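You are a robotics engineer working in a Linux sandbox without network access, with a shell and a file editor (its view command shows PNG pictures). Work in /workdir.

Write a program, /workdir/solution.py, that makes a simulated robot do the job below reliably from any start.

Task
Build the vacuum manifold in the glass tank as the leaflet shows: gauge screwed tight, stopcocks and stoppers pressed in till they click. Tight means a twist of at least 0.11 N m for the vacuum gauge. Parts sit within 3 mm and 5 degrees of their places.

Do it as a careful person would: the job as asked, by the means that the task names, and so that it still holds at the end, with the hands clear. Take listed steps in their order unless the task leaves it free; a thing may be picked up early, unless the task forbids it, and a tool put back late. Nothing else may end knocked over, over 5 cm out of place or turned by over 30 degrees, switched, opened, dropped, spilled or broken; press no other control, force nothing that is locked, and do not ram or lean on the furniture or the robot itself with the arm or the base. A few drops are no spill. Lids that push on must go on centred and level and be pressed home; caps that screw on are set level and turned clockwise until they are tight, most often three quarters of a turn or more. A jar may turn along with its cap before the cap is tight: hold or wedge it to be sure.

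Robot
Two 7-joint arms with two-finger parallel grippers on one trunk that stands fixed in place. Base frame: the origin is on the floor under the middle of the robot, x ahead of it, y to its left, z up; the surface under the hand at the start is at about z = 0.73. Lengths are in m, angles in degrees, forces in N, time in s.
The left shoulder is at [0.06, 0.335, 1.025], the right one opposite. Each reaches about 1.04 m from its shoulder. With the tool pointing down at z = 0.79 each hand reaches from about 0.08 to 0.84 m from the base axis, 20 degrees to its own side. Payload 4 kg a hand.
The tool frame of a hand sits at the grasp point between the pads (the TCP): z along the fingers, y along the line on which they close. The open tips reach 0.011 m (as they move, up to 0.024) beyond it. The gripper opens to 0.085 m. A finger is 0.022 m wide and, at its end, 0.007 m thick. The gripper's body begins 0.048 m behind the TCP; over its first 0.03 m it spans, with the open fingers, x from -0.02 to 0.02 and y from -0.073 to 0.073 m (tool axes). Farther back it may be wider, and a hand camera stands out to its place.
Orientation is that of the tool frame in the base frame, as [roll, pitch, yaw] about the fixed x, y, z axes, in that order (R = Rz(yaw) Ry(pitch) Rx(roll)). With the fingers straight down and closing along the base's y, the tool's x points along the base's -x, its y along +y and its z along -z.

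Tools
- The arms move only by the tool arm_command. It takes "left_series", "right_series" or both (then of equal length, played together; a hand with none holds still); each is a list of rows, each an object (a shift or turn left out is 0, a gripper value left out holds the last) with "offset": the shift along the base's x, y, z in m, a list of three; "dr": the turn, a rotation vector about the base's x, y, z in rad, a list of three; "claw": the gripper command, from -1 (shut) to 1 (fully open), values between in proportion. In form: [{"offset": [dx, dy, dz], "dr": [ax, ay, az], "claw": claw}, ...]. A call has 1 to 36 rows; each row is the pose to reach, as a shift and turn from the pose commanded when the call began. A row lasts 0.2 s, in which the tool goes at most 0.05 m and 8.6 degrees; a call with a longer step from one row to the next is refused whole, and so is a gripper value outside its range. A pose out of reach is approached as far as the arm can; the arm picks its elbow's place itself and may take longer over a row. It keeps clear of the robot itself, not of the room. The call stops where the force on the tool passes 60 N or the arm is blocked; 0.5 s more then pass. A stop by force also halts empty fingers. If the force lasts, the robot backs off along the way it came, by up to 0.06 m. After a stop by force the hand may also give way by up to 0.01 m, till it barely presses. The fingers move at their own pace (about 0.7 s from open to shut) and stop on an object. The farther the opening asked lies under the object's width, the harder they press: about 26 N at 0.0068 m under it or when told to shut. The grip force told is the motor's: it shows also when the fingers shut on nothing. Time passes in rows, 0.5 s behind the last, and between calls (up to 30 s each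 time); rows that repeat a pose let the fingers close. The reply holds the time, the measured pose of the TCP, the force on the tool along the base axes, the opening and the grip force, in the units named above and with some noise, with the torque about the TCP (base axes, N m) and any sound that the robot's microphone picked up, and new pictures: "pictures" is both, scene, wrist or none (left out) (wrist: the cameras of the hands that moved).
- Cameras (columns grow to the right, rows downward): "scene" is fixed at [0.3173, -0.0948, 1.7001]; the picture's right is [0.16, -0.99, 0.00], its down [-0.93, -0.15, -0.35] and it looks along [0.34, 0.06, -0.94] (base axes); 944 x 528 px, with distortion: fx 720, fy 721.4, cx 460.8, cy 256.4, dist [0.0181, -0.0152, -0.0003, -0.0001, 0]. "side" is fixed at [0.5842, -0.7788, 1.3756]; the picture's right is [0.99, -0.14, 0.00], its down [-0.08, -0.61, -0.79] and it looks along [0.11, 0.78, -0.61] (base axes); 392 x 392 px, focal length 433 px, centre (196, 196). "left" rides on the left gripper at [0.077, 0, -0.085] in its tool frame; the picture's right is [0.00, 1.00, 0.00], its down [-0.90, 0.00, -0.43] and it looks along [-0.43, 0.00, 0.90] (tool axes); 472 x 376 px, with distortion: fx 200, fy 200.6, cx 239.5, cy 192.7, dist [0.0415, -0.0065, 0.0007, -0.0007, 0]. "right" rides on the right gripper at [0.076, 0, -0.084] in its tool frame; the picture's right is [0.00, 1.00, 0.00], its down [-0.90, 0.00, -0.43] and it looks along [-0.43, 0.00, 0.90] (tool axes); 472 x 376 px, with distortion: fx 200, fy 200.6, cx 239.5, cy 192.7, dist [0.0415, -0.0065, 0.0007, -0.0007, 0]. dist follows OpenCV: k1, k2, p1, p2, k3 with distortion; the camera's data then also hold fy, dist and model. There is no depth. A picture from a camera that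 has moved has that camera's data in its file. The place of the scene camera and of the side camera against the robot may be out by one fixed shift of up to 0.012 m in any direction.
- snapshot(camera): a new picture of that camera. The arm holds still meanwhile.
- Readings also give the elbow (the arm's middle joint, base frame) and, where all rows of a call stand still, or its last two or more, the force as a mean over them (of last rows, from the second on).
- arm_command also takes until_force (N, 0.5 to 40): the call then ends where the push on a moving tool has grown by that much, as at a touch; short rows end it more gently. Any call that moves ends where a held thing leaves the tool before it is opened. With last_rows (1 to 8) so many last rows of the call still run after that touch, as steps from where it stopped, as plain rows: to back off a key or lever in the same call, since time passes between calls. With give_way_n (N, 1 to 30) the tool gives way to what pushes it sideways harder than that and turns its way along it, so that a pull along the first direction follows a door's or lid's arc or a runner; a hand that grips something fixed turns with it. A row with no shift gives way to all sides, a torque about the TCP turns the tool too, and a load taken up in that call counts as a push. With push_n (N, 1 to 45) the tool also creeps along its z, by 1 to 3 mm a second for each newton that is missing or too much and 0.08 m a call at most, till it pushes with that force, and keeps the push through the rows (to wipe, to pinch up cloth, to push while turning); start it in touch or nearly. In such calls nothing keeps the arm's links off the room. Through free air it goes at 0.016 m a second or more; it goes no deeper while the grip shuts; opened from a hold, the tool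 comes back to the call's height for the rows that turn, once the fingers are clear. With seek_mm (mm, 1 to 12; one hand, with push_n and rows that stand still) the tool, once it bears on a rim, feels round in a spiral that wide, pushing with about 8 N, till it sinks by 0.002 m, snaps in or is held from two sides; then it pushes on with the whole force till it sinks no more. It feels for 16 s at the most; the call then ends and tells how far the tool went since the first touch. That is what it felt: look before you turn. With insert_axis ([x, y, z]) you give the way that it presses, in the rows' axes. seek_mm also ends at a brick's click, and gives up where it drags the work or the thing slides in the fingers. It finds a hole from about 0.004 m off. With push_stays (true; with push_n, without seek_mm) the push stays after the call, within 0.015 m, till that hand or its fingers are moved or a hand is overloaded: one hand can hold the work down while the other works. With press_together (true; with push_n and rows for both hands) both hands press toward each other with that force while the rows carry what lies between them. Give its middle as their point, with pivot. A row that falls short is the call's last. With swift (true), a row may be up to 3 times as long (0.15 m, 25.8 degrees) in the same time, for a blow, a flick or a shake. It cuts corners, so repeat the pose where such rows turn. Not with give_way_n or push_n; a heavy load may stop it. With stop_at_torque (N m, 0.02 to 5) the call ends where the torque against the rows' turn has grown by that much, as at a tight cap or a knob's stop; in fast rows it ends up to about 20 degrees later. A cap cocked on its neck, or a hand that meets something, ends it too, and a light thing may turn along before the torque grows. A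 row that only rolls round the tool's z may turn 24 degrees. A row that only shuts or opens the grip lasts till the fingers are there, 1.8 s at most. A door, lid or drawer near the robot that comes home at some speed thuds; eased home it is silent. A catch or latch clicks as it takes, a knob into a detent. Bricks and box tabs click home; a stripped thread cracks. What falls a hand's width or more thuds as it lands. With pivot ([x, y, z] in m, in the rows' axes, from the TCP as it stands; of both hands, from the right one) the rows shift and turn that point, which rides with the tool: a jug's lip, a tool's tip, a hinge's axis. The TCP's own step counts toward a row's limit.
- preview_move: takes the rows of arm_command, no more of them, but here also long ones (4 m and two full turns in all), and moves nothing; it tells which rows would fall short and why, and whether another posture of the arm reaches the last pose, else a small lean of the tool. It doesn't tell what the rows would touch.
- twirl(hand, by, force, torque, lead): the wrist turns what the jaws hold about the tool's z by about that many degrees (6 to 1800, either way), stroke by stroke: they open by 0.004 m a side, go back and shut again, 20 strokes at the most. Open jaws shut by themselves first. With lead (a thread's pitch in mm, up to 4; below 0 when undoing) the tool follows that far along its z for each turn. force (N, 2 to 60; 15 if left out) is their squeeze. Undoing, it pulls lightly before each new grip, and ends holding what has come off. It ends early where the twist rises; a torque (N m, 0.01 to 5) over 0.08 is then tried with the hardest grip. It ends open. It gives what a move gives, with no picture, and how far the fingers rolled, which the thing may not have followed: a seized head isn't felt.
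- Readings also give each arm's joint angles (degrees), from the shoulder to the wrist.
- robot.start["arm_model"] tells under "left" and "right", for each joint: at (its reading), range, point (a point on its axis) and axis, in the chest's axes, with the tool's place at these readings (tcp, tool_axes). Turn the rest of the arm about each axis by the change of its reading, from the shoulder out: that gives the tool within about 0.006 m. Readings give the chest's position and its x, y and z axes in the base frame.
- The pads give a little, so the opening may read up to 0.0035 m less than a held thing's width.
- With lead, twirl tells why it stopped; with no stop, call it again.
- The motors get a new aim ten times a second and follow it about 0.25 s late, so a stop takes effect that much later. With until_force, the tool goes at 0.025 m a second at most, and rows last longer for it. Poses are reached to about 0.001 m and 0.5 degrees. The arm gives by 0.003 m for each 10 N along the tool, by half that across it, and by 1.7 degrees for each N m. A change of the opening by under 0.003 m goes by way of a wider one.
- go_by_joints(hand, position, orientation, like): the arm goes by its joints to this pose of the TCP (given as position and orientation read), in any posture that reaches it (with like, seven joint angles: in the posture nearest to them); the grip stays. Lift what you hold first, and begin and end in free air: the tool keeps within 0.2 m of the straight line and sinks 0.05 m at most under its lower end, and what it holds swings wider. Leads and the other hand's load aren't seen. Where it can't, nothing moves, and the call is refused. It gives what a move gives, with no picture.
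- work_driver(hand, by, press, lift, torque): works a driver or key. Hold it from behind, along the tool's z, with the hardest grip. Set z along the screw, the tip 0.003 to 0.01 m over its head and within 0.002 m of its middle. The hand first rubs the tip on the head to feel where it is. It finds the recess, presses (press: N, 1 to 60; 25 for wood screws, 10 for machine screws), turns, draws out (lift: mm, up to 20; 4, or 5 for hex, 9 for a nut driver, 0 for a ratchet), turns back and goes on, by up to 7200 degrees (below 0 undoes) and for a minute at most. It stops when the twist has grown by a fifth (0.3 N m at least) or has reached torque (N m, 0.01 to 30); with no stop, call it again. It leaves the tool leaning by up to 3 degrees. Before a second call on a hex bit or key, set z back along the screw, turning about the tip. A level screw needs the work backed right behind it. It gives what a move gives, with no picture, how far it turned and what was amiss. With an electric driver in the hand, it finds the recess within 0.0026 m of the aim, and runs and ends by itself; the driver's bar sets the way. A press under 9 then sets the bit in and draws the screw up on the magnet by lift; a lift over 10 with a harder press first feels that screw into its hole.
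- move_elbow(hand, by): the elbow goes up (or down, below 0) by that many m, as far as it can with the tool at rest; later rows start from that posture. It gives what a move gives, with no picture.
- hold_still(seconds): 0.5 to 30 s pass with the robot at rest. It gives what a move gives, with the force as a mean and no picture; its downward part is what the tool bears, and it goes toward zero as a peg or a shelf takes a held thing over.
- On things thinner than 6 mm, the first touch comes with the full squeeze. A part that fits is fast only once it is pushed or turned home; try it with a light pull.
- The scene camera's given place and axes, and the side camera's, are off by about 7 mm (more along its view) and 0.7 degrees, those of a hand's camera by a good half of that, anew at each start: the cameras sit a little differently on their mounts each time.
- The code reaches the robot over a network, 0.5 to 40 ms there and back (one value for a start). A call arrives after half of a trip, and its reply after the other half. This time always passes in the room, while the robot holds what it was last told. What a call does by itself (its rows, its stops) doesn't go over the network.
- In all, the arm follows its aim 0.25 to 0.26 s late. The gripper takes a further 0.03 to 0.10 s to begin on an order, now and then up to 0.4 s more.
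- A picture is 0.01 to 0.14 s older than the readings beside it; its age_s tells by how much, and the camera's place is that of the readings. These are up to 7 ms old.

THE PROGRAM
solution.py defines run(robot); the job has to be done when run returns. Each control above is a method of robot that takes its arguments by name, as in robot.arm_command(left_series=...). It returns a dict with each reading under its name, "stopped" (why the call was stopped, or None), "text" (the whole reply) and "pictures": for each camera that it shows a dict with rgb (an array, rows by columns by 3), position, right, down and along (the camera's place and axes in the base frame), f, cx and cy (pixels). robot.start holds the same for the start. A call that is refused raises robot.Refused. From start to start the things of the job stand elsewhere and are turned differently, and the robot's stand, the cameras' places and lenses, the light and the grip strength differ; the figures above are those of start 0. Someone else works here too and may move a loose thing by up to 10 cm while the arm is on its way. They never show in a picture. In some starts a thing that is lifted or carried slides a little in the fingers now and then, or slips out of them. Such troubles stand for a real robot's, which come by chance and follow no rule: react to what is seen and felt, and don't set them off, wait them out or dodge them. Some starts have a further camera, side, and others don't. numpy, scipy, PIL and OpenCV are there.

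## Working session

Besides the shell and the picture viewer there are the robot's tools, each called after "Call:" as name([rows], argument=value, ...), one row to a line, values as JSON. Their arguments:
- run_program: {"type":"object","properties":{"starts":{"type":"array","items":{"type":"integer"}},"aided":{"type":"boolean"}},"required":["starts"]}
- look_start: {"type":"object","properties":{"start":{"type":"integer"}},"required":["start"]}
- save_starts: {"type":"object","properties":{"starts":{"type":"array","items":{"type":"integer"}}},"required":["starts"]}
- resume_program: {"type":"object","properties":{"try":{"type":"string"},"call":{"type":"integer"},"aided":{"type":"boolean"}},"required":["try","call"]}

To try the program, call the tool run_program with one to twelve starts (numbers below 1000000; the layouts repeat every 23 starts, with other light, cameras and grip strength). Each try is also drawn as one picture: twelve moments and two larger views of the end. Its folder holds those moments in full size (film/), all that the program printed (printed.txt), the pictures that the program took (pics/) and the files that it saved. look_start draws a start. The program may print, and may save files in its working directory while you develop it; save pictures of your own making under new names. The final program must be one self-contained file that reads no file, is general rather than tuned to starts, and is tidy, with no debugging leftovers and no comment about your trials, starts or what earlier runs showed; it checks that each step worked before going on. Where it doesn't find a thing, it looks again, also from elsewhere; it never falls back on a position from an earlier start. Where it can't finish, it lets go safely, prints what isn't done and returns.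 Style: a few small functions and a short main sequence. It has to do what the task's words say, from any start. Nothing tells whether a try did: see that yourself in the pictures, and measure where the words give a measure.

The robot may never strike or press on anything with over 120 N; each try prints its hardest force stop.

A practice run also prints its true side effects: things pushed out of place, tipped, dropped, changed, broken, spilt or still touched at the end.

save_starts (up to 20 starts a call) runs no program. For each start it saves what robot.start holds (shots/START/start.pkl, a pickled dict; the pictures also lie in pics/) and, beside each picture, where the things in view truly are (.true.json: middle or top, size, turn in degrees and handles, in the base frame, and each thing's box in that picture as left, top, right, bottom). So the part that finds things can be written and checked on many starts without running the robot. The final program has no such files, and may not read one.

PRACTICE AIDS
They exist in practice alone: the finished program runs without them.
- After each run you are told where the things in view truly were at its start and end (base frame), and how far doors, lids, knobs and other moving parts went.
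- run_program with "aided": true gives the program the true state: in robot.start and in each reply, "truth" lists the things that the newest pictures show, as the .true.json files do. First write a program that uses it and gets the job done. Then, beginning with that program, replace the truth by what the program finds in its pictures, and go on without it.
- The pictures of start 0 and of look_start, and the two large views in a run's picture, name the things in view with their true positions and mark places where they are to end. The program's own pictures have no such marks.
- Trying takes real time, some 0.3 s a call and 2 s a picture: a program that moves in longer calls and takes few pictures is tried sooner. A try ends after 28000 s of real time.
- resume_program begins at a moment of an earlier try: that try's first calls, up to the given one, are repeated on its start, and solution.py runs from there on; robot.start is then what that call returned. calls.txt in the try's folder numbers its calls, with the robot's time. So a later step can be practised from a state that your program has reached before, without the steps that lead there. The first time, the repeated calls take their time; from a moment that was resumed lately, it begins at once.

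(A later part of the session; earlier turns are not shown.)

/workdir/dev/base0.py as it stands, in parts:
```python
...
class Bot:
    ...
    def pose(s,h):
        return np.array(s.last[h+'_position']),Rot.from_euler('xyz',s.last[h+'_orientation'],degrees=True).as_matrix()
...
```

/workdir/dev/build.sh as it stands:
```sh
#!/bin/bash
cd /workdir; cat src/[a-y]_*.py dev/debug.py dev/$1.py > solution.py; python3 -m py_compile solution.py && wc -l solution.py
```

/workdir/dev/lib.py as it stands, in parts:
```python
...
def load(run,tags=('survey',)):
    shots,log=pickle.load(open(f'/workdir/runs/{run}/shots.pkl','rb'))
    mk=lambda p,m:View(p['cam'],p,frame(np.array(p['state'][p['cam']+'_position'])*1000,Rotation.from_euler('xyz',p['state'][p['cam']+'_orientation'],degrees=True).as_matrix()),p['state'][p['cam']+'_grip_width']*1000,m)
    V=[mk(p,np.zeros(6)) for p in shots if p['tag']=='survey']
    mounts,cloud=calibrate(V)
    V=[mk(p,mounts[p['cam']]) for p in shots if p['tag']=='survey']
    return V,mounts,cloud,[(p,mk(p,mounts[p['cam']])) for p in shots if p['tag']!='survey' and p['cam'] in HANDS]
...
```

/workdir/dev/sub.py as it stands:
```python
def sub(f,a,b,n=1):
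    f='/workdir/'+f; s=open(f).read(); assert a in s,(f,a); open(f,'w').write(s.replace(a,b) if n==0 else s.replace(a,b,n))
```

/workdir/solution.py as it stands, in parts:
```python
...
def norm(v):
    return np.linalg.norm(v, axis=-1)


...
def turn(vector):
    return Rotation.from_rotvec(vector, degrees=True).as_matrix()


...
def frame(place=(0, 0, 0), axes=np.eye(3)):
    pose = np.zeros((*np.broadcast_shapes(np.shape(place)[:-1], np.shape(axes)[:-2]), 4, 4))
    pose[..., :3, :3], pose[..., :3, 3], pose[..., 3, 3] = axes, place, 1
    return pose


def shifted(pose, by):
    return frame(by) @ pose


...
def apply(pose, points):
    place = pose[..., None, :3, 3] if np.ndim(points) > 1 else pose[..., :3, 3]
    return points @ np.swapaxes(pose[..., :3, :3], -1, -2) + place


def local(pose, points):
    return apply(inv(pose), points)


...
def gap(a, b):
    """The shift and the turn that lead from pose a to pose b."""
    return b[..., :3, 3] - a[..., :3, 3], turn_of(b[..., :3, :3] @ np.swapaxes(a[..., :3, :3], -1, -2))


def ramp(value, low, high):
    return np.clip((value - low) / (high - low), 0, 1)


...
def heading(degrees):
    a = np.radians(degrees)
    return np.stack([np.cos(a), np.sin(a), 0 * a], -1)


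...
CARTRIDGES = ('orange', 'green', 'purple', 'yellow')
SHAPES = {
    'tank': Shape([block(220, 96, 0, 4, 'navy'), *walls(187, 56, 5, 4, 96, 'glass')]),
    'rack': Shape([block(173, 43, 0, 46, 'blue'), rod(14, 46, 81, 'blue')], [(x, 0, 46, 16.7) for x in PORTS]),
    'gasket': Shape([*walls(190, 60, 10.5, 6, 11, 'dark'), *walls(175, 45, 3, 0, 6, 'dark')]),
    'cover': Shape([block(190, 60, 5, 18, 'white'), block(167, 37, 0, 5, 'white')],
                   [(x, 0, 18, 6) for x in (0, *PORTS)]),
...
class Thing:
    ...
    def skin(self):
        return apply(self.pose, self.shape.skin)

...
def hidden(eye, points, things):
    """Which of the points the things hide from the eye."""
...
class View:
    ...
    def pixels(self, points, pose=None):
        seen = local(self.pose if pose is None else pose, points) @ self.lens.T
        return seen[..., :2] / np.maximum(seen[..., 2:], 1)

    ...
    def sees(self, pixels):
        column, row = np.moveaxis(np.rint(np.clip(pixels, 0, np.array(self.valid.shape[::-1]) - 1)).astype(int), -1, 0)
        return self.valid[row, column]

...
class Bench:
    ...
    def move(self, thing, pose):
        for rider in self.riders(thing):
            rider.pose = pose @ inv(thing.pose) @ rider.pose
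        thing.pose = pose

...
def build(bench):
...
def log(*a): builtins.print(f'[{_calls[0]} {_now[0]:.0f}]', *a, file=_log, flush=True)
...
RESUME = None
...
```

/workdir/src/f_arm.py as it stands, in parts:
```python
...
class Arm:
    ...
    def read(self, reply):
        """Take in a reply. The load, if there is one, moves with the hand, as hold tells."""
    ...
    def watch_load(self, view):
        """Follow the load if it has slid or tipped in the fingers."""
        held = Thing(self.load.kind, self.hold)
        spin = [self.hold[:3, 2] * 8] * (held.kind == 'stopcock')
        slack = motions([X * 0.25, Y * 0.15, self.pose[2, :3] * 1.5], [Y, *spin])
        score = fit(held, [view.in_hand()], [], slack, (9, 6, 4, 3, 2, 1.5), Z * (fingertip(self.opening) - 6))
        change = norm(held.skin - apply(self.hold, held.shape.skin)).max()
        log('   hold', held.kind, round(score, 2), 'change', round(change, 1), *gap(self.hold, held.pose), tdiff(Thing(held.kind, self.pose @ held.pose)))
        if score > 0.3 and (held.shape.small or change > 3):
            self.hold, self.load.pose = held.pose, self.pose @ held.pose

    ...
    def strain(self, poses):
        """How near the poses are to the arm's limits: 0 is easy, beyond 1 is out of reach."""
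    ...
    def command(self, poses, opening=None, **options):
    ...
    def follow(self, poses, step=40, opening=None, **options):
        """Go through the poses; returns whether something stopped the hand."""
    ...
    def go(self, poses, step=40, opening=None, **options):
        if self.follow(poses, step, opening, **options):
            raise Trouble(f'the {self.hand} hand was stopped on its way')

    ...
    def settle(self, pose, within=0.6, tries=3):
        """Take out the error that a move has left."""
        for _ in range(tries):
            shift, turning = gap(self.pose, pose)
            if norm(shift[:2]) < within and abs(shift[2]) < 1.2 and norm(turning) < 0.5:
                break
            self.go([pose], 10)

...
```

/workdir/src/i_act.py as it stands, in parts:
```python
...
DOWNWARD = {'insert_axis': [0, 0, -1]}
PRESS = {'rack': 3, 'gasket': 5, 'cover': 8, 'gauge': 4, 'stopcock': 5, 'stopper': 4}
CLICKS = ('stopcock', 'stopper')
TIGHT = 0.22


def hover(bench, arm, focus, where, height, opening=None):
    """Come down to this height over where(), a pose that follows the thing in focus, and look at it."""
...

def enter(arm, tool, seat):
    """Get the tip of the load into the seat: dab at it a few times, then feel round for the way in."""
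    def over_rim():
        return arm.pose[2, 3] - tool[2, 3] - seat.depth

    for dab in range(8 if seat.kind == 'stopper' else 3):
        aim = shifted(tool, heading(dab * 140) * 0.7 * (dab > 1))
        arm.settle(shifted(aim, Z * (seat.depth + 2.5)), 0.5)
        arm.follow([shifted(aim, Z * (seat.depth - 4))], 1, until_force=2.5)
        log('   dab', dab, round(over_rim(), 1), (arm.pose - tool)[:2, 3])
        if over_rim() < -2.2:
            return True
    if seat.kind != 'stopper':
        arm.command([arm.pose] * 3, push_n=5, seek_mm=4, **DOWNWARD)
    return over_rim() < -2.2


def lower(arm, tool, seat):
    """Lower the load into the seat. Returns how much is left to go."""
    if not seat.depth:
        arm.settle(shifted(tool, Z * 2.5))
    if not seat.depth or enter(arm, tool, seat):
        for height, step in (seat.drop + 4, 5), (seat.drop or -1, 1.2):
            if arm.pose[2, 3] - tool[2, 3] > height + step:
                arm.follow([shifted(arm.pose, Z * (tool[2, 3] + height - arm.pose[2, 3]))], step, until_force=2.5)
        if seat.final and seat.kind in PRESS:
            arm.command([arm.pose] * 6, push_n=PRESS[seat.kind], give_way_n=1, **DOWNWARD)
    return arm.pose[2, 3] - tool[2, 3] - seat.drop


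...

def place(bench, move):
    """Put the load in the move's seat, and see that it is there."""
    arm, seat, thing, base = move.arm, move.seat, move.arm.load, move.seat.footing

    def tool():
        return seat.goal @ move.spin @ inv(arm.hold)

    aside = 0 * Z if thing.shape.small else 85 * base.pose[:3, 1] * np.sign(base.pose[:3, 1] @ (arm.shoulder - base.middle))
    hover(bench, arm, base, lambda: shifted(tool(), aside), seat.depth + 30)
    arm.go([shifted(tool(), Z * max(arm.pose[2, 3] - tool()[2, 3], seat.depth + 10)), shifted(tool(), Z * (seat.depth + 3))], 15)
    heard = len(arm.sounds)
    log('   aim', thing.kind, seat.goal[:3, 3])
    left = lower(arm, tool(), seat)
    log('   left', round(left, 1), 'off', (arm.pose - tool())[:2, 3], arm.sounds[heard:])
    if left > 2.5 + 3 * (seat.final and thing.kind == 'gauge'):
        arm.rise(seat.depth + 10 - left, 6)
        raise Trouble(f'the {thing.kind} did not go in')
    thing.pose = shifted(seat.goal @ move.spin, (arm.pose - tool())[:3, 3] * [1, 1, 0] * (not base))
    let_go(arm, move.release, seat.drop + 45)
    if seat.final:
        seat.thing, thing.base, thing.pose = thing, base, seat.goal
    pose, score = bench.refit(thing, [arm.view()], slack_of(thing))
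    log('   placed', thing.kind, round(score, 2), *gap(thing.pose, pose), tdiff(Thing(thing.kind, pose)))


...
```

```bash
cd /workdir/dev; python3 - <<'E'
from sub import sub
s=open('/workdir/src/i_act.py').read()
a,b=s.index('def enter('),s.index('def lower(')
s=s[:a]+'''def way_in(seat, attempt):
    """Poses of the part, in the seat's frame, that bring its foot into the opening. A small part comes straight
    down, a little elsewhere at each attempt; a long one goes in with one end first, and then with one side."""
    shape = SHAPES[seat.kind]
    if shape.small:
        return frame(heading(attempt * 140) * 0.7 * (attempt > 1) + np.outer([2.5, -4], Z) + Z * seat.depth)
    corner, flip = shape.skin[shape.skin[:, 2] < 0.1].max(0), frame(axes=turn(Z * 180 * attempt))
    return np.array([flip @ frame(corner + [x, y, seat.depth + z], turn([-roll, pitch, 0])) @ frame(-corner) @ flip
                     for x, y, z, pitch, roll in EDGING])


def enter(arm, seat, spin):
    """Get the foot of the load into the seat; where dabbing fails, feel round for the way in."""
    def inside():
        return local(seat.goal, arm.load.pose[:3, 3])[2] < seat.depth - 2

    for attempt in range(3 if seat.kind in SEEKERS else 7):
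        poses = seat.goal @ way_in(seat, attempt) @ spin @ inv(arm.hold)
        arm.go(poses[:1], 8)
        arm.settle(poses[0], 0.5)
        arm.follow(poses[1:], 1, until_force=2.5 if arm.load.shape.small else 5)
        log('   dab', attempt, local(seat.goal, arm.load.pose[:3, 3]) - Z * seat.depth, gap(seat.goal @ spin, arm.load.pose)[1])
        if inside():
            return True
    if seat.kind in SEEKERS:
        arm.command([arm.pose] * 3, push_n=5, seek_mm=4, **DOWNWARD)
    return inside()


'''+s[b:]
s=s.replace('''def lower(arm, tool, seat):
    """Lower the load into the seat. Returns how much is left to go."""
''','''def lower(arm, seat, spin):
    """Lower the load into the seat. Returns how much is left to go."""
    tool = seat.goal @ spin @ inv(arm.hold)
''').replace("enter(arm, tool, seat):\n        for height","enter(arm, seat, spin):\n        for height").replace("left = lower(arm, tool(), seat)","left = lower(arm, seat, move.spin)")
s=s.replace('''CLICKS = ('stopcock', 'stopper')
''','''CLICKS = ('stopcock', 'stopper')
SEEKERS = ('gauge', 'stopcock', *CARTRIDGES)
EDGING = [(-1.5, -1.5, 2.5, 3, 5), (-1.5, -1.5, -2.3, 3, 5), (0.7, -1.5, -2.3, 3, 5), (0.7, -1.5, -2.3, 0, 5),
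          (0.7, 1, -2.3, 0, 5), (0.7, 1, -2.5, 0, 0), (0, 0, -4, 0, 0)]
''')
s=s.replace('''    aside = 0 * Z if thing.shape.small else 85 * base.pose[:3, 1] * np.sign(base.pose[:3, 1] @ (arm.shoulder - base.middle))
''','''    aside = 0 * Z if thing.shape.small else best_outlook(arm, shifted(tool(), Z * (seat.depth + 30)), base)
''').replace('''shifted(tool(), Z * (seat.depth + 3))], 15)''','''shifted(tool(), Z * (seat.depth + 6))], 15)''')
s=s.replace('''def place(bench, move):''','''def best_outlook(arm, pose, base):
    """The shift of the hand that lets its camera see most of the base, past the load."""
    shifts = np.concatenate([heading(np.arange(0, 360, 30)) * far for far in (60, 100)])
    points = apply(base.pose, base.shape.edges[:, 0])

    def seen(tool):
        camera = tool @ arm.camera.on_hand
        clear = ~hidden(camera[:3, 3], points, [Thing(arm.load.kind, tool @ arm.hold)])
        return np.mean(arm.camera.sees(arm.camera.pixels(points, camera)) * clear) - ramp(arm.strain(tool), 0.7, 1)

    return max(shifts, key=lambda shift: seen(shifted(pose, shift)) - norm(shift) / 500)


def place(bench, move):''')
s=s.replace("    if left > 2.5 + 3 * (seat.final and thing.kind == 'gauge'):","    if not -3 < left < 2 + 3 * (seat.final and thing.kind == 'gauge'):")
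open('/workdir/src/i_act.py','w').write(s)
sub('src/f_arm.py',"if score > 0.3 and (held.shape.small or change > 3):","if score > 0.3 and (change > 3 or held.shape.small and held.kind != 'tube'):")
E
cd ..; cat > dev/res.sh <<'E'
#!/bin/bash
# res.sh RUN CALL: build for resuming
cd /workdir; bash dev/build.sh ${3:-m2}; sed -i "s#^RESUME = None#RESUME = '$(ls -d /workdir/runs/$1*)/ck_$2.gz'#" solution.py; grep "^RESUME" solution.py
E
chmod +x dev/res.sh; dev/res.sh 024 172; sed -n 170,173p runs/024_start6/calls.txt
```

```text
1697 solution.py
RESUME = '/workdir/runs/024_start6/ck_172.gz'
170 261.1 s arm_command
171 262.6 s arm_command
172 262.7 s snapshot
173 263.0 s preview_move
```

```bash
cd /workdir; ls; ls src dev runs | head -120; wc -l src/*.py
```

```text
__pycache__
dev
pics
runs
shots
solution.py
src
start0
dev:
aid.py
base0.py
base1.py
build.sh
c1.py
debug.py
det.sh
e1.py
e2.py
e3.py
e4.py
e5.py
e6.py
fix6.pkl
k1.py
kin.npy
lg.sh
lib.py
m1.py
m2.py
mosaic.py
old_survey_solution.py
p1.py
p2.py
res.sh
scenes
sub.py
t1.py
t10.py
t11.py
t12.py
t13.py
t14.py
t15.py
t16.py
t17.py
t18.py
t19.py
t2.py
t20.py
t21.py
t22.py
t23.py
t24.py
t25.py
t26.py
t27.py
t3.py
t4.py
t5.py
t6.py
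t7.py
t8.py
t9.py
tr.py
two.sh
v.py
vis0.py

runs:
003_start6
004_start6
005_start0
005_start19
005_start3
005_start7
006_start0
006_start14
006_start18
006_start19
006_start22
006_start3
006_start4
006_start5
006_start7
007_start6
008_start6
009_start6
010_start6
011_start6
012_start6
013_start6
014_start6
015_start6
016_start6
017_start6
018_start1
018_start20
019_start1
019_start20
019_start21
020_start23
020_start24
020_start25
020_start26
020_start27
020_start28
020_start29
020_start30
020_start31
020_start32
020_start43
020_start44
021_start10
021_start11
021_start12
021_start13
021_start14
021_start15
021_start16
021_start17
021_start18
021_start19
021_start22
022_start6
023_start6
024_start6

src:
   90 src/a_head.py
  271 src/b_model.py
  186 src/c_view.py
  203 src/d_find.py
   78 src/e_room.py
  180 src/f_arm.py
  194 src/g_look.py
  135 src/h_plan.py
  189 src/i_act.py
   96 src/j_job.py
 1622 total
```

```bash
cd /workdir; cat src/a_head.py src/b_model.py src/c_view.py
```

```text
"""Build the vacuum manifold. Lengths are in mm, angles in degrees, poses are 4 x 4 matrices."""
import contextlib
import copy
import functools
import itertools
import re
from collections import Counter, namedtuple

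import cv2
import numpy as np
from numpy.linalg import inv
from scipy import ndimage
from scipy.optimize import least_squares
from scipy.spatial import KDTree
from scipy.spatial.transform import Rotation, Slerp

X, Y, Z = np.eye(3)
HANDS = {'left': 1, 'right': -1}


# ---------------------------------------------------------------- geometry

def norm(v):
    return np.linalg.norm(v, axis=-1)


def unit(v):
    return np.asarray(v, float) / np.maximum(norm(v), 1e-9)[..., None]


def turn(vector):
    return Rotation.from_rotvec(vector, degrees=True).as_matrix()


def turn_of(matrix):
    return Rotation.from_matrix(matrix).as_rotvec(degrees=True)


def frame(place=(0, 0, 0), axes=np.eye(3)):
    pose = np.zeros((*np.broadcast_shapes(np.shape(place)[:-1], np.shape(axes)[:-2]), 4, 4))
    pose[..., :3, :3], pose[..., :3, 3], pose[..., 3, 3] = axes, place, 1
    return pose


def shifted(pose, by):
    return frame(by) @ pose


def turned(pose, vector, about):
    return frame(about, turn(vector)) @ shifted(pose, -np.asarray(about))


def apply(pose, points):
    place = pose[..., None, :3, 3] if np.ndim(points) > 1 else pose[..., :3, 3]
    return points @ np.swapaxes(pose[..., :3, :3], -1, -2) + place


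def local(pose, points):
    return apply(inv(pose), points)


def tilt(pose):
    return np.degrees(np.arccos(np.clip(pose[..., 2, 2], -1, 1)))


def gap(a, b):
    """The shift and the turn that lead from pose a to pose b."""
    return b[..., :3, 3] - a[..., :3, 3], turn_of(b[..., :3, :3] @ np.swapaxes(a[..., :3, :3], -1, -2))


def ramp(value, low, high):
    return np.clip((value - low) / (high - low), 0, 1)


def bearing(v):
    return np.degrees(np.arctan2(v[..., 1], v[..., 0]))


def heading(degrees):
    a = np.radians(degrees)
    return np.stack([np.cos(a), np.sin(a), 0 * a], -1)


def spread(low, high, step):
    return np.linspace(low, high, int(np.ceil(abs(high - low) / step)) + 1)


def lattice(*ranges):
    return np.stack(np.meshgrid(*ranges, indexing='ij'), -1).reshape(-1, len(ranges))


# ---------------------------------------------------------------- shapes of the parts

Solid = namedtuple('Solid', 'round middle half colour')
CLEAR = ('glass', 'tube')
DIRECTIONS = unit(heading(np.arange(300) * 137.5) + Z * np.tan(np.arcsin(np.linspace(-0.997, 0.997, 300)))[:, None])


def rod(width, low, high, colour):
    return Solid(True, Z * (low + high) / 2, np.array([width, width, high - low]) / 2, colour)


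def block(length, width, low, high, colour, x=0, y=0):
    return Solid(False, np.array([x, y, (low + high) / 2]), np.array([length, width, high - low]) / 2, colour)


def walls(length, width, thick, low, high, colour):
    return [part for s in (-1, 1) for part in (
        block(length, thick, low, high, colour, y=s * (width - thick) / 2),
        block(thick, width, low, high, colour, x=s * (length - thick) / 2))]


def distance_to(solid, points):
    out = np.abs(points - solid.middle)
    if solid.round:
        out = np.stack([norm(out[..., :2]), out[..., 2]], -1) - solid.half[1:]
    else:
        out = out - solid.half
    return norm(np.maximum(out, 0)) + np.minimum(out.max(-1), 0)


def ray_hit(solid, origin, rays):
    """How far along each ray it enters the solid; infinite for a miss."""
    o, d = origin - solid.middle, np.where(np.abs(rays) < 1e-9, 1e-9, rays)
    enter, leave = (-np.sign(d) * solid.half - o) / d, (np.sign(d) * solid.half - o) / d
    enter, leave = enter.max(-1), leave.min(-1)
    if solid.round:
        a, b = np.sum(d[:, :2] ** 2, -1), d[:, :2] @ o[:2]
        root = np.sqrt(np.maximum(b * b - a * (o[:2] @ o[:2] - solid.half[0] ** 2), 0))
        enter, leave = np.maximum(enter, (-b - root) / a), np.minimum(leave, (-b + root) / a)
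    return np.where((enter < leave) & (enter > 0), enter, np.inf)


def ring(radius, step):
    return heading(np.linspace(0, 360, max(8, int(6.3 * radius / step)), endpoint=False))


def edges_of(solid, step):
    """Rows of a point on an edge and the outward normals of the two faces that meet there."""
    if solid.round:
        return [(solid.middle + out * solid.half + Z * s * solid.half, out, Z * s)
                for s in (-1, 1) for out in ring(solid.half[0], step)]
    rows = []
    for (a, b, along), s, t in itertools.product(((X, Y, Z), (Y, Z, X), (Z, X, Y)), (-1, 1), (-1, 1)):
        for u in spread(-1, 1, step / (solid.half @ along))[1:-1]:
            rows.append((solid.middle + (s * a + t * b + u * along) * solid.half, s * a, t * b))
    return rows


def skin_of(solid, step):
    """Rows of a point on the surface and the outward normal there."""
    if solid.round:
        sides = [(solid.middle + (out + Z * u) * solid.half, out) for out in ring(solid.half[0], step)
                 for u in spread(-1, 1, step / solid.half[2])]
        return sides + [(solid.middle + (out * r + Z * s) * solid.half, Z * s) for s in (-1, 1)
                        for r in spread(0, 1, step / solid.half[0])[1:] for out in ring(r * solid.half[0], step)]
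    cells = lattice(*[spread(-1, 1, step / half) for half in solid.half])
    return [(solid.middle + cell * solid.half, out) for out in np.r_[np.eye(3), -np.eye(3)]
            for cell in cells[cells @ out > 0.999]]


class Shape:
    """Solids stacked along z from the foot, and holes (x, y, z, width) that show as circles."""

    def __init__(self, solids, holes=()):
        self.solids, self.holes = solids, np.reshape(holes, (-1, 4))
        self.opaque = [s for s in solids if s.colour not in CLEAR]
        self.height = max(s.middle[2] + s.half[2] for s in solids)
        self.middle = Z * self.height / 2
        self.radius = max(norm(np.abs(s.middle - self.middle) + s.half * [1, not s.round, 1]) for s in solids)
        self.small = self.radius < 50
        drawn = [s for s in solids if s.colour != 'glass']
        point, a, b = np.moveaxis([row for s in drawn for row in edges_of(s, 2 if self.small else 5)], 1, 0)
        real = self.outside(point + (a - b) * 0.2, drawn) & self.outside(point + (b - a) * 0.2, drawn)
        rims = [(hole[:3] + out * hole[3] / 2, np.cross(Z, out)) for hole in self.holes for out in ring(hole[3] / 2, 3)]
        self.edges = np.concatenate([np.stack([point, np.cross(a, b)], 1)[real], np.reshape(rims, (-1, 2, 3))])
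        rows = [(s.colour, *row) for s in solids for row in skin_of(s, 2.5 if self.small else 4)]
        colours, point, out = map(np.array, zip(*rows))
        bare = self.outside(point + out * 0.2, solids)
        self.skin, self.normals, self.colours = point[bare], out[bare], colours[bare]
        telling = ~np.isin(self.colours, ('glass', 'frit'))
        for hole in self.holes:
            telling &= (norm(self.skin[:, :2] - hole[:2]) > hole[3] / 2 + 0.5) | (self.skin[:, 2] < hole[2] - 0.1)
        some = np.random.default_rng(0).permutation(np.flatnonzero(telling))[:300]
        self.patches, self.patch_normals, self.patch_colours = self.skin[some], self.normals[some], self.colours[some]

    @staticmethod
    def outside(points, solids):
        return np.all([distance_to(s, points) > 0 for s in solids], 0)

    def facing(self):
        """For each of DIRECTIONS, how much of each patch shows from there."""
        return np.array([np.maximum(self.patch_normals @ way, 0) * ~hidden(way * 400, self.patches, [Thing('', frame(), self)])
                         for way in DIRECTIONS])

    def outline(self, eye):
        """Points and directions of the edges, with the flanks of round solids as seen from the eye."""
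        side = unit(np.cross(Z, eye))
        flanks = [(s.middle + (side * sign + Z * u) * s.half, Z) for s in self.solids if s.round
                  for sign in (-1, 1) for u in spread(-1, 1, 2 / s.half[2])[1:-1]]
        return np.moveaxis(np.concatenate([self.edges, np.reshape(flanks, (-1, 2, 3))]), 1, 0)


def cartridge(colour):
    return Shape([rod(5.6, 0, 10, 'tube'), rod(16, 10, 27, 'frit'), rod(16, 27, 61.5, 'tube'),
                  rod(19.4, 61.5, 70, colour)], [(0, 0, 70, 12.6)])


PORTS = (-73, -40, 40, 73)
STAND_ROW = (-54, -18, 18, 54)
STANDS = {'tube stand': 3.5, 'parts stand': 6.7}
CARTRIDGES = ('orange', 'green', 'purple', 'yellow')
SHAPES = {
    'tank': Shape([block(220, 96, 0, 4, 'navy'), *walls(187, 56, 5, 4, 96, 'glass')]),
    'rack': Shape([block(173, 43, 0, 46, 'blue'), rod(14, 46, 81, 'blue')], [(x, 0, 46, 16.7) for x in PORTS]),
    'gasket': Shape([*walls(190, 60, 10.5, 6, 11, 'dark'), *walls(175, 45, 3, 0, 6, 'dark')]),
    'cover': Shape([block(190, 60, 5, 18, 'white'), block(167, 37, 0, 5, 'white')],
                   [(x, 0, 18, 6) for x in (0, *PORTS)]),
    'tube stand': Shape([block(148.5, 112, 0, 27, 'grey')], [(x, y, 27, 17) for y in (-28, 28) for x in STAND_ROW]),
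    'parts stand': Shape([block(148.5, 111, 0, 15, 'grey')],
                         [(x, y, 15, d) for y, d in ((-4.2, 12.6), (-39.2, 6)) for x in STAND_ROW] + [(0, 38, 15, 6)]),
    'tube': Shape([rod(16, 0, 75, 'tube')]),
    'gauge': Shape([rod(5.6, 0, 8, 'brass'), rod(13.2, 8, 20, 'brass'), rod(32, 20, 23.3, 'dark'),
                    rod(37.7, 23.3, 39.6, 'dark'), rod(33.8, 39.6, 40, 'white')]),
    'stopcock': Shape([rod(5.6, 0, 9, 'white'), rod(14.5, 9, 33, 'white'), block(3.5, 7, 10, 20.5, 'red', y=-9.2)],
                      [(0, 0, 33, 6.6)]),
    'stopper': Shape([rod(11.6, 0, 7, 'dark'), rod(17.8, 7, 19, 'dark')]),
    **{colour: cartridge(colour) for colour in CARTRIDGES},
}


class Hull:
    """A shape that is only ever in the way: its solids and points on them."""
    small, holes = False, ()

    def __init__(self, solids, steps):
        self.solids = self.opaque = solids
        skin = np.array([point for s, step in zip(solids, steps) for point, _ in skin_of(s, step)])
        self.skin = np.unique(skin[np.min([distance_to(s, skin) for s in solids], 0) > -0.1].round(1), axis=0)
        self.middle = (self.skin.min(0) + self.skin.max(0)) / 2
        self.radius = norm(self.skin - self.middle).max()


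def fingertip(opening):
    """How far the tips reach beyond the tool's origin."""
    return np.sqrt(57.5 ** 2 - (opening / 2 - 5.7) ** 2) - 33


@functools.cache
def hand_shape(opening):
    tip = fingertip(opening)
    fingers = [block(width, thick, tip - 38, tip - back, 'hand', y=side * (opening + thick) / 2)
               for width, thick, back in ((22, 7.5, 0), (16, 13, 7), (28, 22, 30)) for side in (-1, 1)]
    body = [block(40, opening + 66, tip - 60, tip - 36, 'hand'), block(40, max(128, opening + 62), -101, tip - 55, 'hand'),
            block(24, 40, -120, -79, 'hand', x=-47), block(39, 30, -115, -80, 'hand', x=81.5),
            block(88, 92, -166, -141, 'hand', x=44), rod(76, -141, -95, 'hand'), rod(94, -360, -141, 'hand')]
    return Hull(fingers + body, [4] * 6 + [8] + [10] * 3 + [14, 14, 20])


class Thing:
    def __init__(self, kind, pose, shape=None):
        self.kind, self.pose, self.shape = kind, pose, shape or SHAPES[kind]
        self.score, self.base = 1, None

    @property
    def skin(self):
        return apply(self.pose, self.shape.skin)

    @property
    def middle(self):
        return apply(self.pose, self.shape.middle)

    def hits(self, eye, rays, solids):
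        """For each of these solids, how far from the eye each ray enters it."""
        eye, rays = local(self.pose, eye), rays @ self.pose[:3, :3]
        return np.reshape([ray_hit(s, eye, rays) for s in solids], (len(solids), len(rays)))


def hidden(eye, points, things):
    """Which of the points the things hide from the eye."""
    rays, far = unit(points - eye), norm(points - eye)
    result = np.zeros(len(points), bool)
    for thing in things:
        near = norm(np.cross(rays, thing.middle - eye)) < thing.shape.radius
        if near.any():
            result[near] |= (thing.hits(eye, rays[near], thing.shape.opaque) < far[near] - 0.7).any(0)
    return result


MARKS = {'gauge': [('white', Z * 40, 32), ('dark', Z * 30, 36), ('brass', Z * 11, 12)],
         'stopcock': [('white', Z * 25, 13), ('red', [0, -10, 15], 7)],
         'stopper': [('dark', Z * 12, 18)], 'tube': [('tube', Z * 37, 18)],
         **{colour: [(colour, Z * 66, 16)] for colour in CARTRIDGES}}
TABLE = 730


def spins(kind, step=15):
    """The turns about its own axis at which a part looks different."""
    return frame(axes=turn(np.outer(range(0, 360 if kind == 'stopcock' else 1, step), Z)))


def set_down(kind, axes):
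    return frame(Z * -(SHAPES[kind].skin @ axes[2]).min(), axes)


@functools.cache
def resting_poses(kind):
    """The ways in which a small part can rest on a level surface at z = 0."""
    poses = [set_down(kind, turn(X * lean) @ spin[:3, :3]) for lean in (0, 180) for spin in spins(kind)]
    rolls = (70, 125, 180, 235, 290) if kind == 'stopcock' else (0,)
    for lean, roll, angle in itertools.product((65, 90) if kind == 'gauge' else (90,), rolls, range(0, 360, 15)):
        poses.append(set_down(kind, turn(Z * angle) @ turn(X * lean) @ turn(Z * roll)))
    return poses


def homes(stand, kind, play=10):
    """The poses, in the stand's frame, in which such a part can stand in its holes with at most this play."""
    skin, poses = SHAPES[kind].skin, []
    for x, y, top, width in stand.shape.holes if stand.kind in STANDS else ():
        out = norm(skin[:, :2]) * 2
        stem = skin[out > width, 2].min(initial=top)
        if stem > 3 and width - out[skin[:, 2] < stem].max() < play:
            poses.append(frame((x, y, max(top - stem, STANDS[stand.kind]))))
    return poses


def family(kind):
    return 'cartridge' if kind in CARTRIDGES else kind


def support(point, things):
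    """The height of the surface under a point."""
    falls = [t.hits(point + Z * 5, -Z[None], t.shape.opaque).min(initial=np.inf) for t in things
             if not t.shape.small and t.kind != 'leaflet']
    return max(TABLE, point[2] + 5 - min(falls, default=np.inf))


def overlap(a, b):
    """Whether a takes up room that b has, leaving aside b's holes."""
    if norm(a.middle - b.middle) > a.shape.radius + b.shape.radius:
        return False
    points = local(b.pose, apply(a.pose, a.shape.skin - a.shape.normals * 2))
    inside = np.min([distance_to(s, points) for s in b.shape.solids], 0) < 0
    for hole in b.shape.holes[:0 if b.shape.small else None]:
        inside &= norm(points[:, :2] - hole[:2]) > hole[3] / 2 + 1
    return inside.mean() > 0.06


def motions(shifts=(), turns=()):
    """Rows of a shift and a turn: the ways in which a fit may move a thing, each as long as is usual for it."""
    return np.array([[*shift, 0, 0, 0] for shift in shifts] + [[0, 0, 0, *turning] for turning in turns], float)


def slack_of(thing):
    """The motions of a thing that rests where it is."""
    axis = thing.pose[:3, 2]
    spin = [axis * 15] * (thing.kind == 'stopcock' or not thing.shape.small)
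    if abs(axis[2]) > 0.99:
        return motions([X * 10, Y * 10], spin)
    return motions([X * 10, Y * 10, Z], [Z * 20, np.cross(Z, axis) * 8, *spin])

# ---------------------------------------------------------------- pictures

class View:
    """A picture from a hand's camera with the lens's distortion taken out."""

    def __init__(self, hand, picture, tool, opening, mount):
        lens = np.array([[picture['f'], 0, picture['cx'] - 0.5],
                         [0, picture.get('fy', picture['f']), picture['cy'] - 0.5], [0, 0, 1]])
        size = picture['rgb'].shape[1::-1]
        maps = cv2.initUndistortRectifyMap(lens, np.array(picture.get('dist', [0] * 5), float), None, lens, size,
                                           cv2.CV_32FC1)
        self.rgb = cv2.remap(picture['rgb'], *maps, cv2.INTER_CUBIC, borderMode=cv2.BORDER_REPLICATE)
        self.valid = (maps[0] > 1) & (maps[0] < size[0] - 2) & (maps[1] > 1) & (maps[1] < size[1] - 2)
        self.hand, self.lens, self.smooth = hand, lens, cv2.GaussianBlur(np.float32(self.rgb), (0, 0), 0.5)
        axes = Rotation.from_matrix(np.column_stack([picture[k] for k in ('right', 'down', 'along')])).as_matrix()
        self.given, self.tool = frame(np.array(picture['position']) * 1000, axes), tool
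        self.remount(mount)
        self.valid &= ~self.fingers(tool, opening)

    def fingers(self, tool, opening):
        """The pixels that the hand itself may cover."""
        tip, half = fingertip(opening), opening / 2
        pad = [(11, half, tip), (11, half + 8, tip), (-11, half, tip), (11, half, tip - 38), (11, half + 14, tip - 25)]
        links = [(12, half + 1, tip - 36), (14, half + 24, tip - 28), (14, 80, -48), (14, 80, -80), (20, 9, -62)]
        palm = [(20, 0, -48), (20, 40, -48), (20, 40, -80), (20, 0, -80)]
        mask = np.zeros(self.valid.shape, np.uint8)
        for corners, side in itertools.product((pad, links, palm), (-1, 1)):
            pixels = self.pixels(apply(tool, np.multiply(corners, [1, side, 1])))
            cv2.fillConvexPoly(mask, cv2.convexHull(np.int32(pixels)), 1)
        return cv2.dilate(mask, np.ones((5, 5))) > 0

    def remount(self, mount):
        self.mount, self.pose = mount, self.given @ frame(mount[:3], turn(mount[3:]))
        self.eye, self.on_hand = self.pose[:3, 3], inv(self.tool) @ self.pose

    def in_hand(self):
        """The same view in the frame of the tool."""
        view = copy.copy(self)
        view.pose, view.eye = self.on_hand, self.on_hand[:3, 3]
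        return view

    def shows(self, points, things):
        return self.sees(self.pixels(points)) & ~hidden(self.eye, points, things)

    def pixels(self, points, pose=None):
        seen = local(self.pose if pose is None else pose, points) @ self.lens.T
        return seen[..., :2] / np.maximum(seen[..., 2:], 1)

    def bearings(self, pixels):
        return unit(np.c_[pixels, np.ones(len(pixels))] @ inv(self.lens).T)

    def rays(self, pixels):
        return self.bearings(pixels) @ self.pose[:3, :3].T

    def sees(self, pixels):
        column, row = np.moveaxis(np.rint(np.clip(pixels, 0, np.array(self.valid.shape[::-1]) - 1)).astype(int), -1, 0)
        return self.valid[row, column]

    def worth(self, points, distance, pose=None):
        """How well the camera, here or at the given poses, sees each point: 1 from within that distance."""
        far = norm(local(self.pose if pose is None else pose, points))
        return self.sees(self.pixels(points, pose)) * np.minimum(distance / far, 1) ** 3


def sample(image, pixels):
    rows = np.float32(pixels).reshape(len(pixels), -1, 2)
    return cv2.remap(image, rows, None, cv2.INTER_LINEAR).reshape(pixels.shape[:-1] + image.shape[2:])


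def find_edges(view, thing, things, reach):
    """For the thing's visible edge points: the point, the way in space in which a shift of 1 mm moves it by
    the most pixels across its edge, how many pixels off the picture has that edge, and how strong it is."""
    points, along = thing.shape.outline(local(thing.pose, view.eye))
    points, along = apply(thing.pose, points), along @ thing.pose[:3, :3].T
    keep = view.shows(points, [thing] + [t for t in things if t is not thing])
    points, along = points[keep], along[keep]
    if not len(points):
        return np.zeros((0, 8))
    pixels = view.pixels(points)
    across = unit(view.pixels(points + along * 0.1) - pixels)[:, ::-1] * [1, -1]
    gain = np.sum((view.pixels(points[:, None] + np.eye(3) * 0.1) - pixels[:, None]) * across[:, None], -1) * 10
    steps = np.arange(-reach - 1, reach + 1.1, 0.5)
    profile = sample(view.smooth, pixels[:, None] + across[:, None] * steps[:, None])
    slope, steps = norm(profile[:, 2:] - profile[:, :-2]), steps[1:-1]
    before, here, after = slope[:, :-2], slope[:, 1:-1], slope[:, 2:]
    peaks = here * (here >= before) * (here > after)
    best = np.arange(len(points)), np.argmax(peaks * np.exp(-(steps[1:-1] / reach) ** 2), 1)
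    between = (after - before)[best] / np.maximum((2 * here - before - after)[best], 1e-3) / 4
    return np.c_[points, gain, steps[1:-1][best[1]] + np.clip(between, -0.3, 0.3), peaks[best]]


def slopes_of(rows, about):
    """How many pixels each edge point moves for a shift along, and a turn about, x, y and z."""
    return np.c_[rows[:, 3:6], np.radians(np.cross(rows[:, :3] - about, rows[:, 3:6]))]


def best_step(slopes, rows, reach, moved=0):
    """The step that best closes the offsets of the edges, strays aside, and how well each edge then agrees."""
    off, strength, step = rows[:, 6], np.minimum(rows[:, 7] / 20, 1), np.zeros(slopes.shape[1])
    for width in (reach, reach / 2, reach / 3):
        weights = strength ** 2 / (1 + ((off - slopes @ step) / width) ** 2) ** 2
        step = np.linalg.solve(slopes.T * weights @ slopes + np.eye(len(step)), slopes.T @ (weights * off) - moved)
    return step, strength * (np.abs(off - slopes @ step) < 0.8)


def fit(thing, views, things, slack, reaches=(6, 4, 3, 2, 1.5), about=None):
    """Move the thing, by the motions in slack, till its edges lie on those of the pictures. Returns the share
    of its edges that the pictures show, lengthwise or crosswise, whichever is less."""
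    about, moved = thing.middle if about is None else about, 0
    for reach in reaches:
        rows = np.concatenate([find_edges(view, thing, things, reach) for view in views])
        if len(rows) < 12:
            return 0
        step, agreement = best_step(slopes_of(rows, about) @ slack.T, rows, reach, moved)
        shift, turning = np.split(step @ slack, 2)
        thing.pose, moved, about = shifted(turned(thing.pose, turning, about), shift), moved + step, about + shift
    across = (unit(rows[:, 3:6]) @ thing.pose[:3, :2]) ** 2
    return agreement.mean() if thing.shape.small else min((agreement @ across + 5 * agreement.mean()) / (across.sum(0) + 5))


def nearest_views(views, point, things, count):
    return sorted((v for v in views if v.shows(point[None], things)[0]), key=lambda v: norm(v.eye - point))[:count]


def refine(views, things):
    """Fit the places of the things and the mounts of the cameras, all at once, to the views."""
    usual, slacks = np.array([2, 2, 2, 0.2, 0.2, 0.2]), [slack_of(thing) for thing in things]
    cuts = np.cumsum([6, 6] + [len(slack) for slack in slacks])
    for reach in (3, 2, 1.5, 1.5):
        rows, slopes = [], []
        for i, thing in enumerate(things):
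            for view in nearest_views(views, thing.middle, [t for t in things if t is not thing], 10):
                rows.append(find_edges(view, thing, things, reach))
                slopes.append(np.zeros((len(rows[-1]), cuts[-1])))
                parts, axes = np.split(slopes[-1], cuts, 1), np.kron(np.eye(2), view.pose[:3, :3])
                parts[list(HANDS).index(view.hand)][:] = -slopes_of(rows[-1], view.eye) @ axes * usual
                parts[2 + i][:] = slopes_of(rows[-1], thing.middle) @ slacks[i].T
        steps = np.split(best_step(np.concatenate(slopes), np.concatenate(rows), reach)[0], cuts)
        for view in views:
            view.remount(view.mount + steps[list(HANDS).index(view.hand)] * usual)
        for thing, slack, step in zip(things, slacks, steps[2:]):
            thing.pose = shifted(turned(thing.pose, (step @ slack)[3:], thing.middle), (step @ slack)[:3])


def matches(views):
    """Features that two views share: the views' numbers, the two bearings and how exact they are."""
    sift = cv2.SIFT_create(contrastThreshold=0.015, enable_precise_upscale=True)
    found = [sift.detectAndCompute(cv2.cvtColor(v.rgb, cv2.COLOR_RGB2GRAY), np.uint8(v.valid)) for v in views]
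    rows = []
    for i, j in itertools.combinations(range(len(views)), 2):
        for best, second in cv2.BFMatcher().knnMatch(found[i][1], found[j][1], k=2):
            if best.distance < 0.75 * second.distance:
                a, b = found[i][0][best.queryIdx], found[j][0][best.trainIdx]
                rows.append((i, j, *views[i].bearings([a.pt])[0], *views[j].bearings([b.pt])[0],
                             norm([1.4, a.size / 4, b.size / 4]) / views[i].lens[0, 0]))
    rows = np.array(rows)
    return rows[:, 0].astype(int), rows[:, 1].astype(int), rows[:, 2:5], rows[:, 5:8], rows[:, 8]


def calibrate(views):
    """Work out how each camera truly sits on its hand. Returns the places of the features that tell it."""
    i, j, a, b, blur = matches(views)

    def rays(mounts):
        for view in views:
            view.remount(dict(zip(HANDS, mounts.reshape(2, 6)))[view.hand])
        poses = np.array([view.pose for view in views])
        return (poses[i, :3, 3], poses[j, :3, 3] - poses[i, :3, 3],
                np.einsum('nij,nj->ni', poses[i, :3, :3], a), np.einsum('nij,nj->ni', poses[j, :3, :3], b))

    def misses(mounts):
        _, base, one, two = rays(mounts)
        first, second = np.cross(unit(base), one), np.cross(unit(base), two)
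        return np.sum(first * two, 1) / np.sqrt(np.sum(first ** 2 + second ** 2, 1) / 2 + 1e-9) / blur

    mounts, usual = np.zeros(12), np.tile([6, 6, 6, 0.6, 0.6, 0.6], 2)
    for gate in (15, 3, 0.8):
        good = np.abs(misses(mounts)) < gate
        mounts = least_squares(lambda m: np.r_[misses(m)[good], 0.2 * m / usual], mounts, loss='cauchy',
                               f_scale=gate / 4, x_scale=usual).x
    eye, base, one, two = rays(mounts)
    normal = np.cross(one, two)
    far = np.sum(np.cross(base, two) * normal, 1) / np.maximum(norm(normal) ** 2, 1e-9)
    return (eye + one * far[:, None])[good & (far > 50) & (norm(normal) > 0.15)]
```

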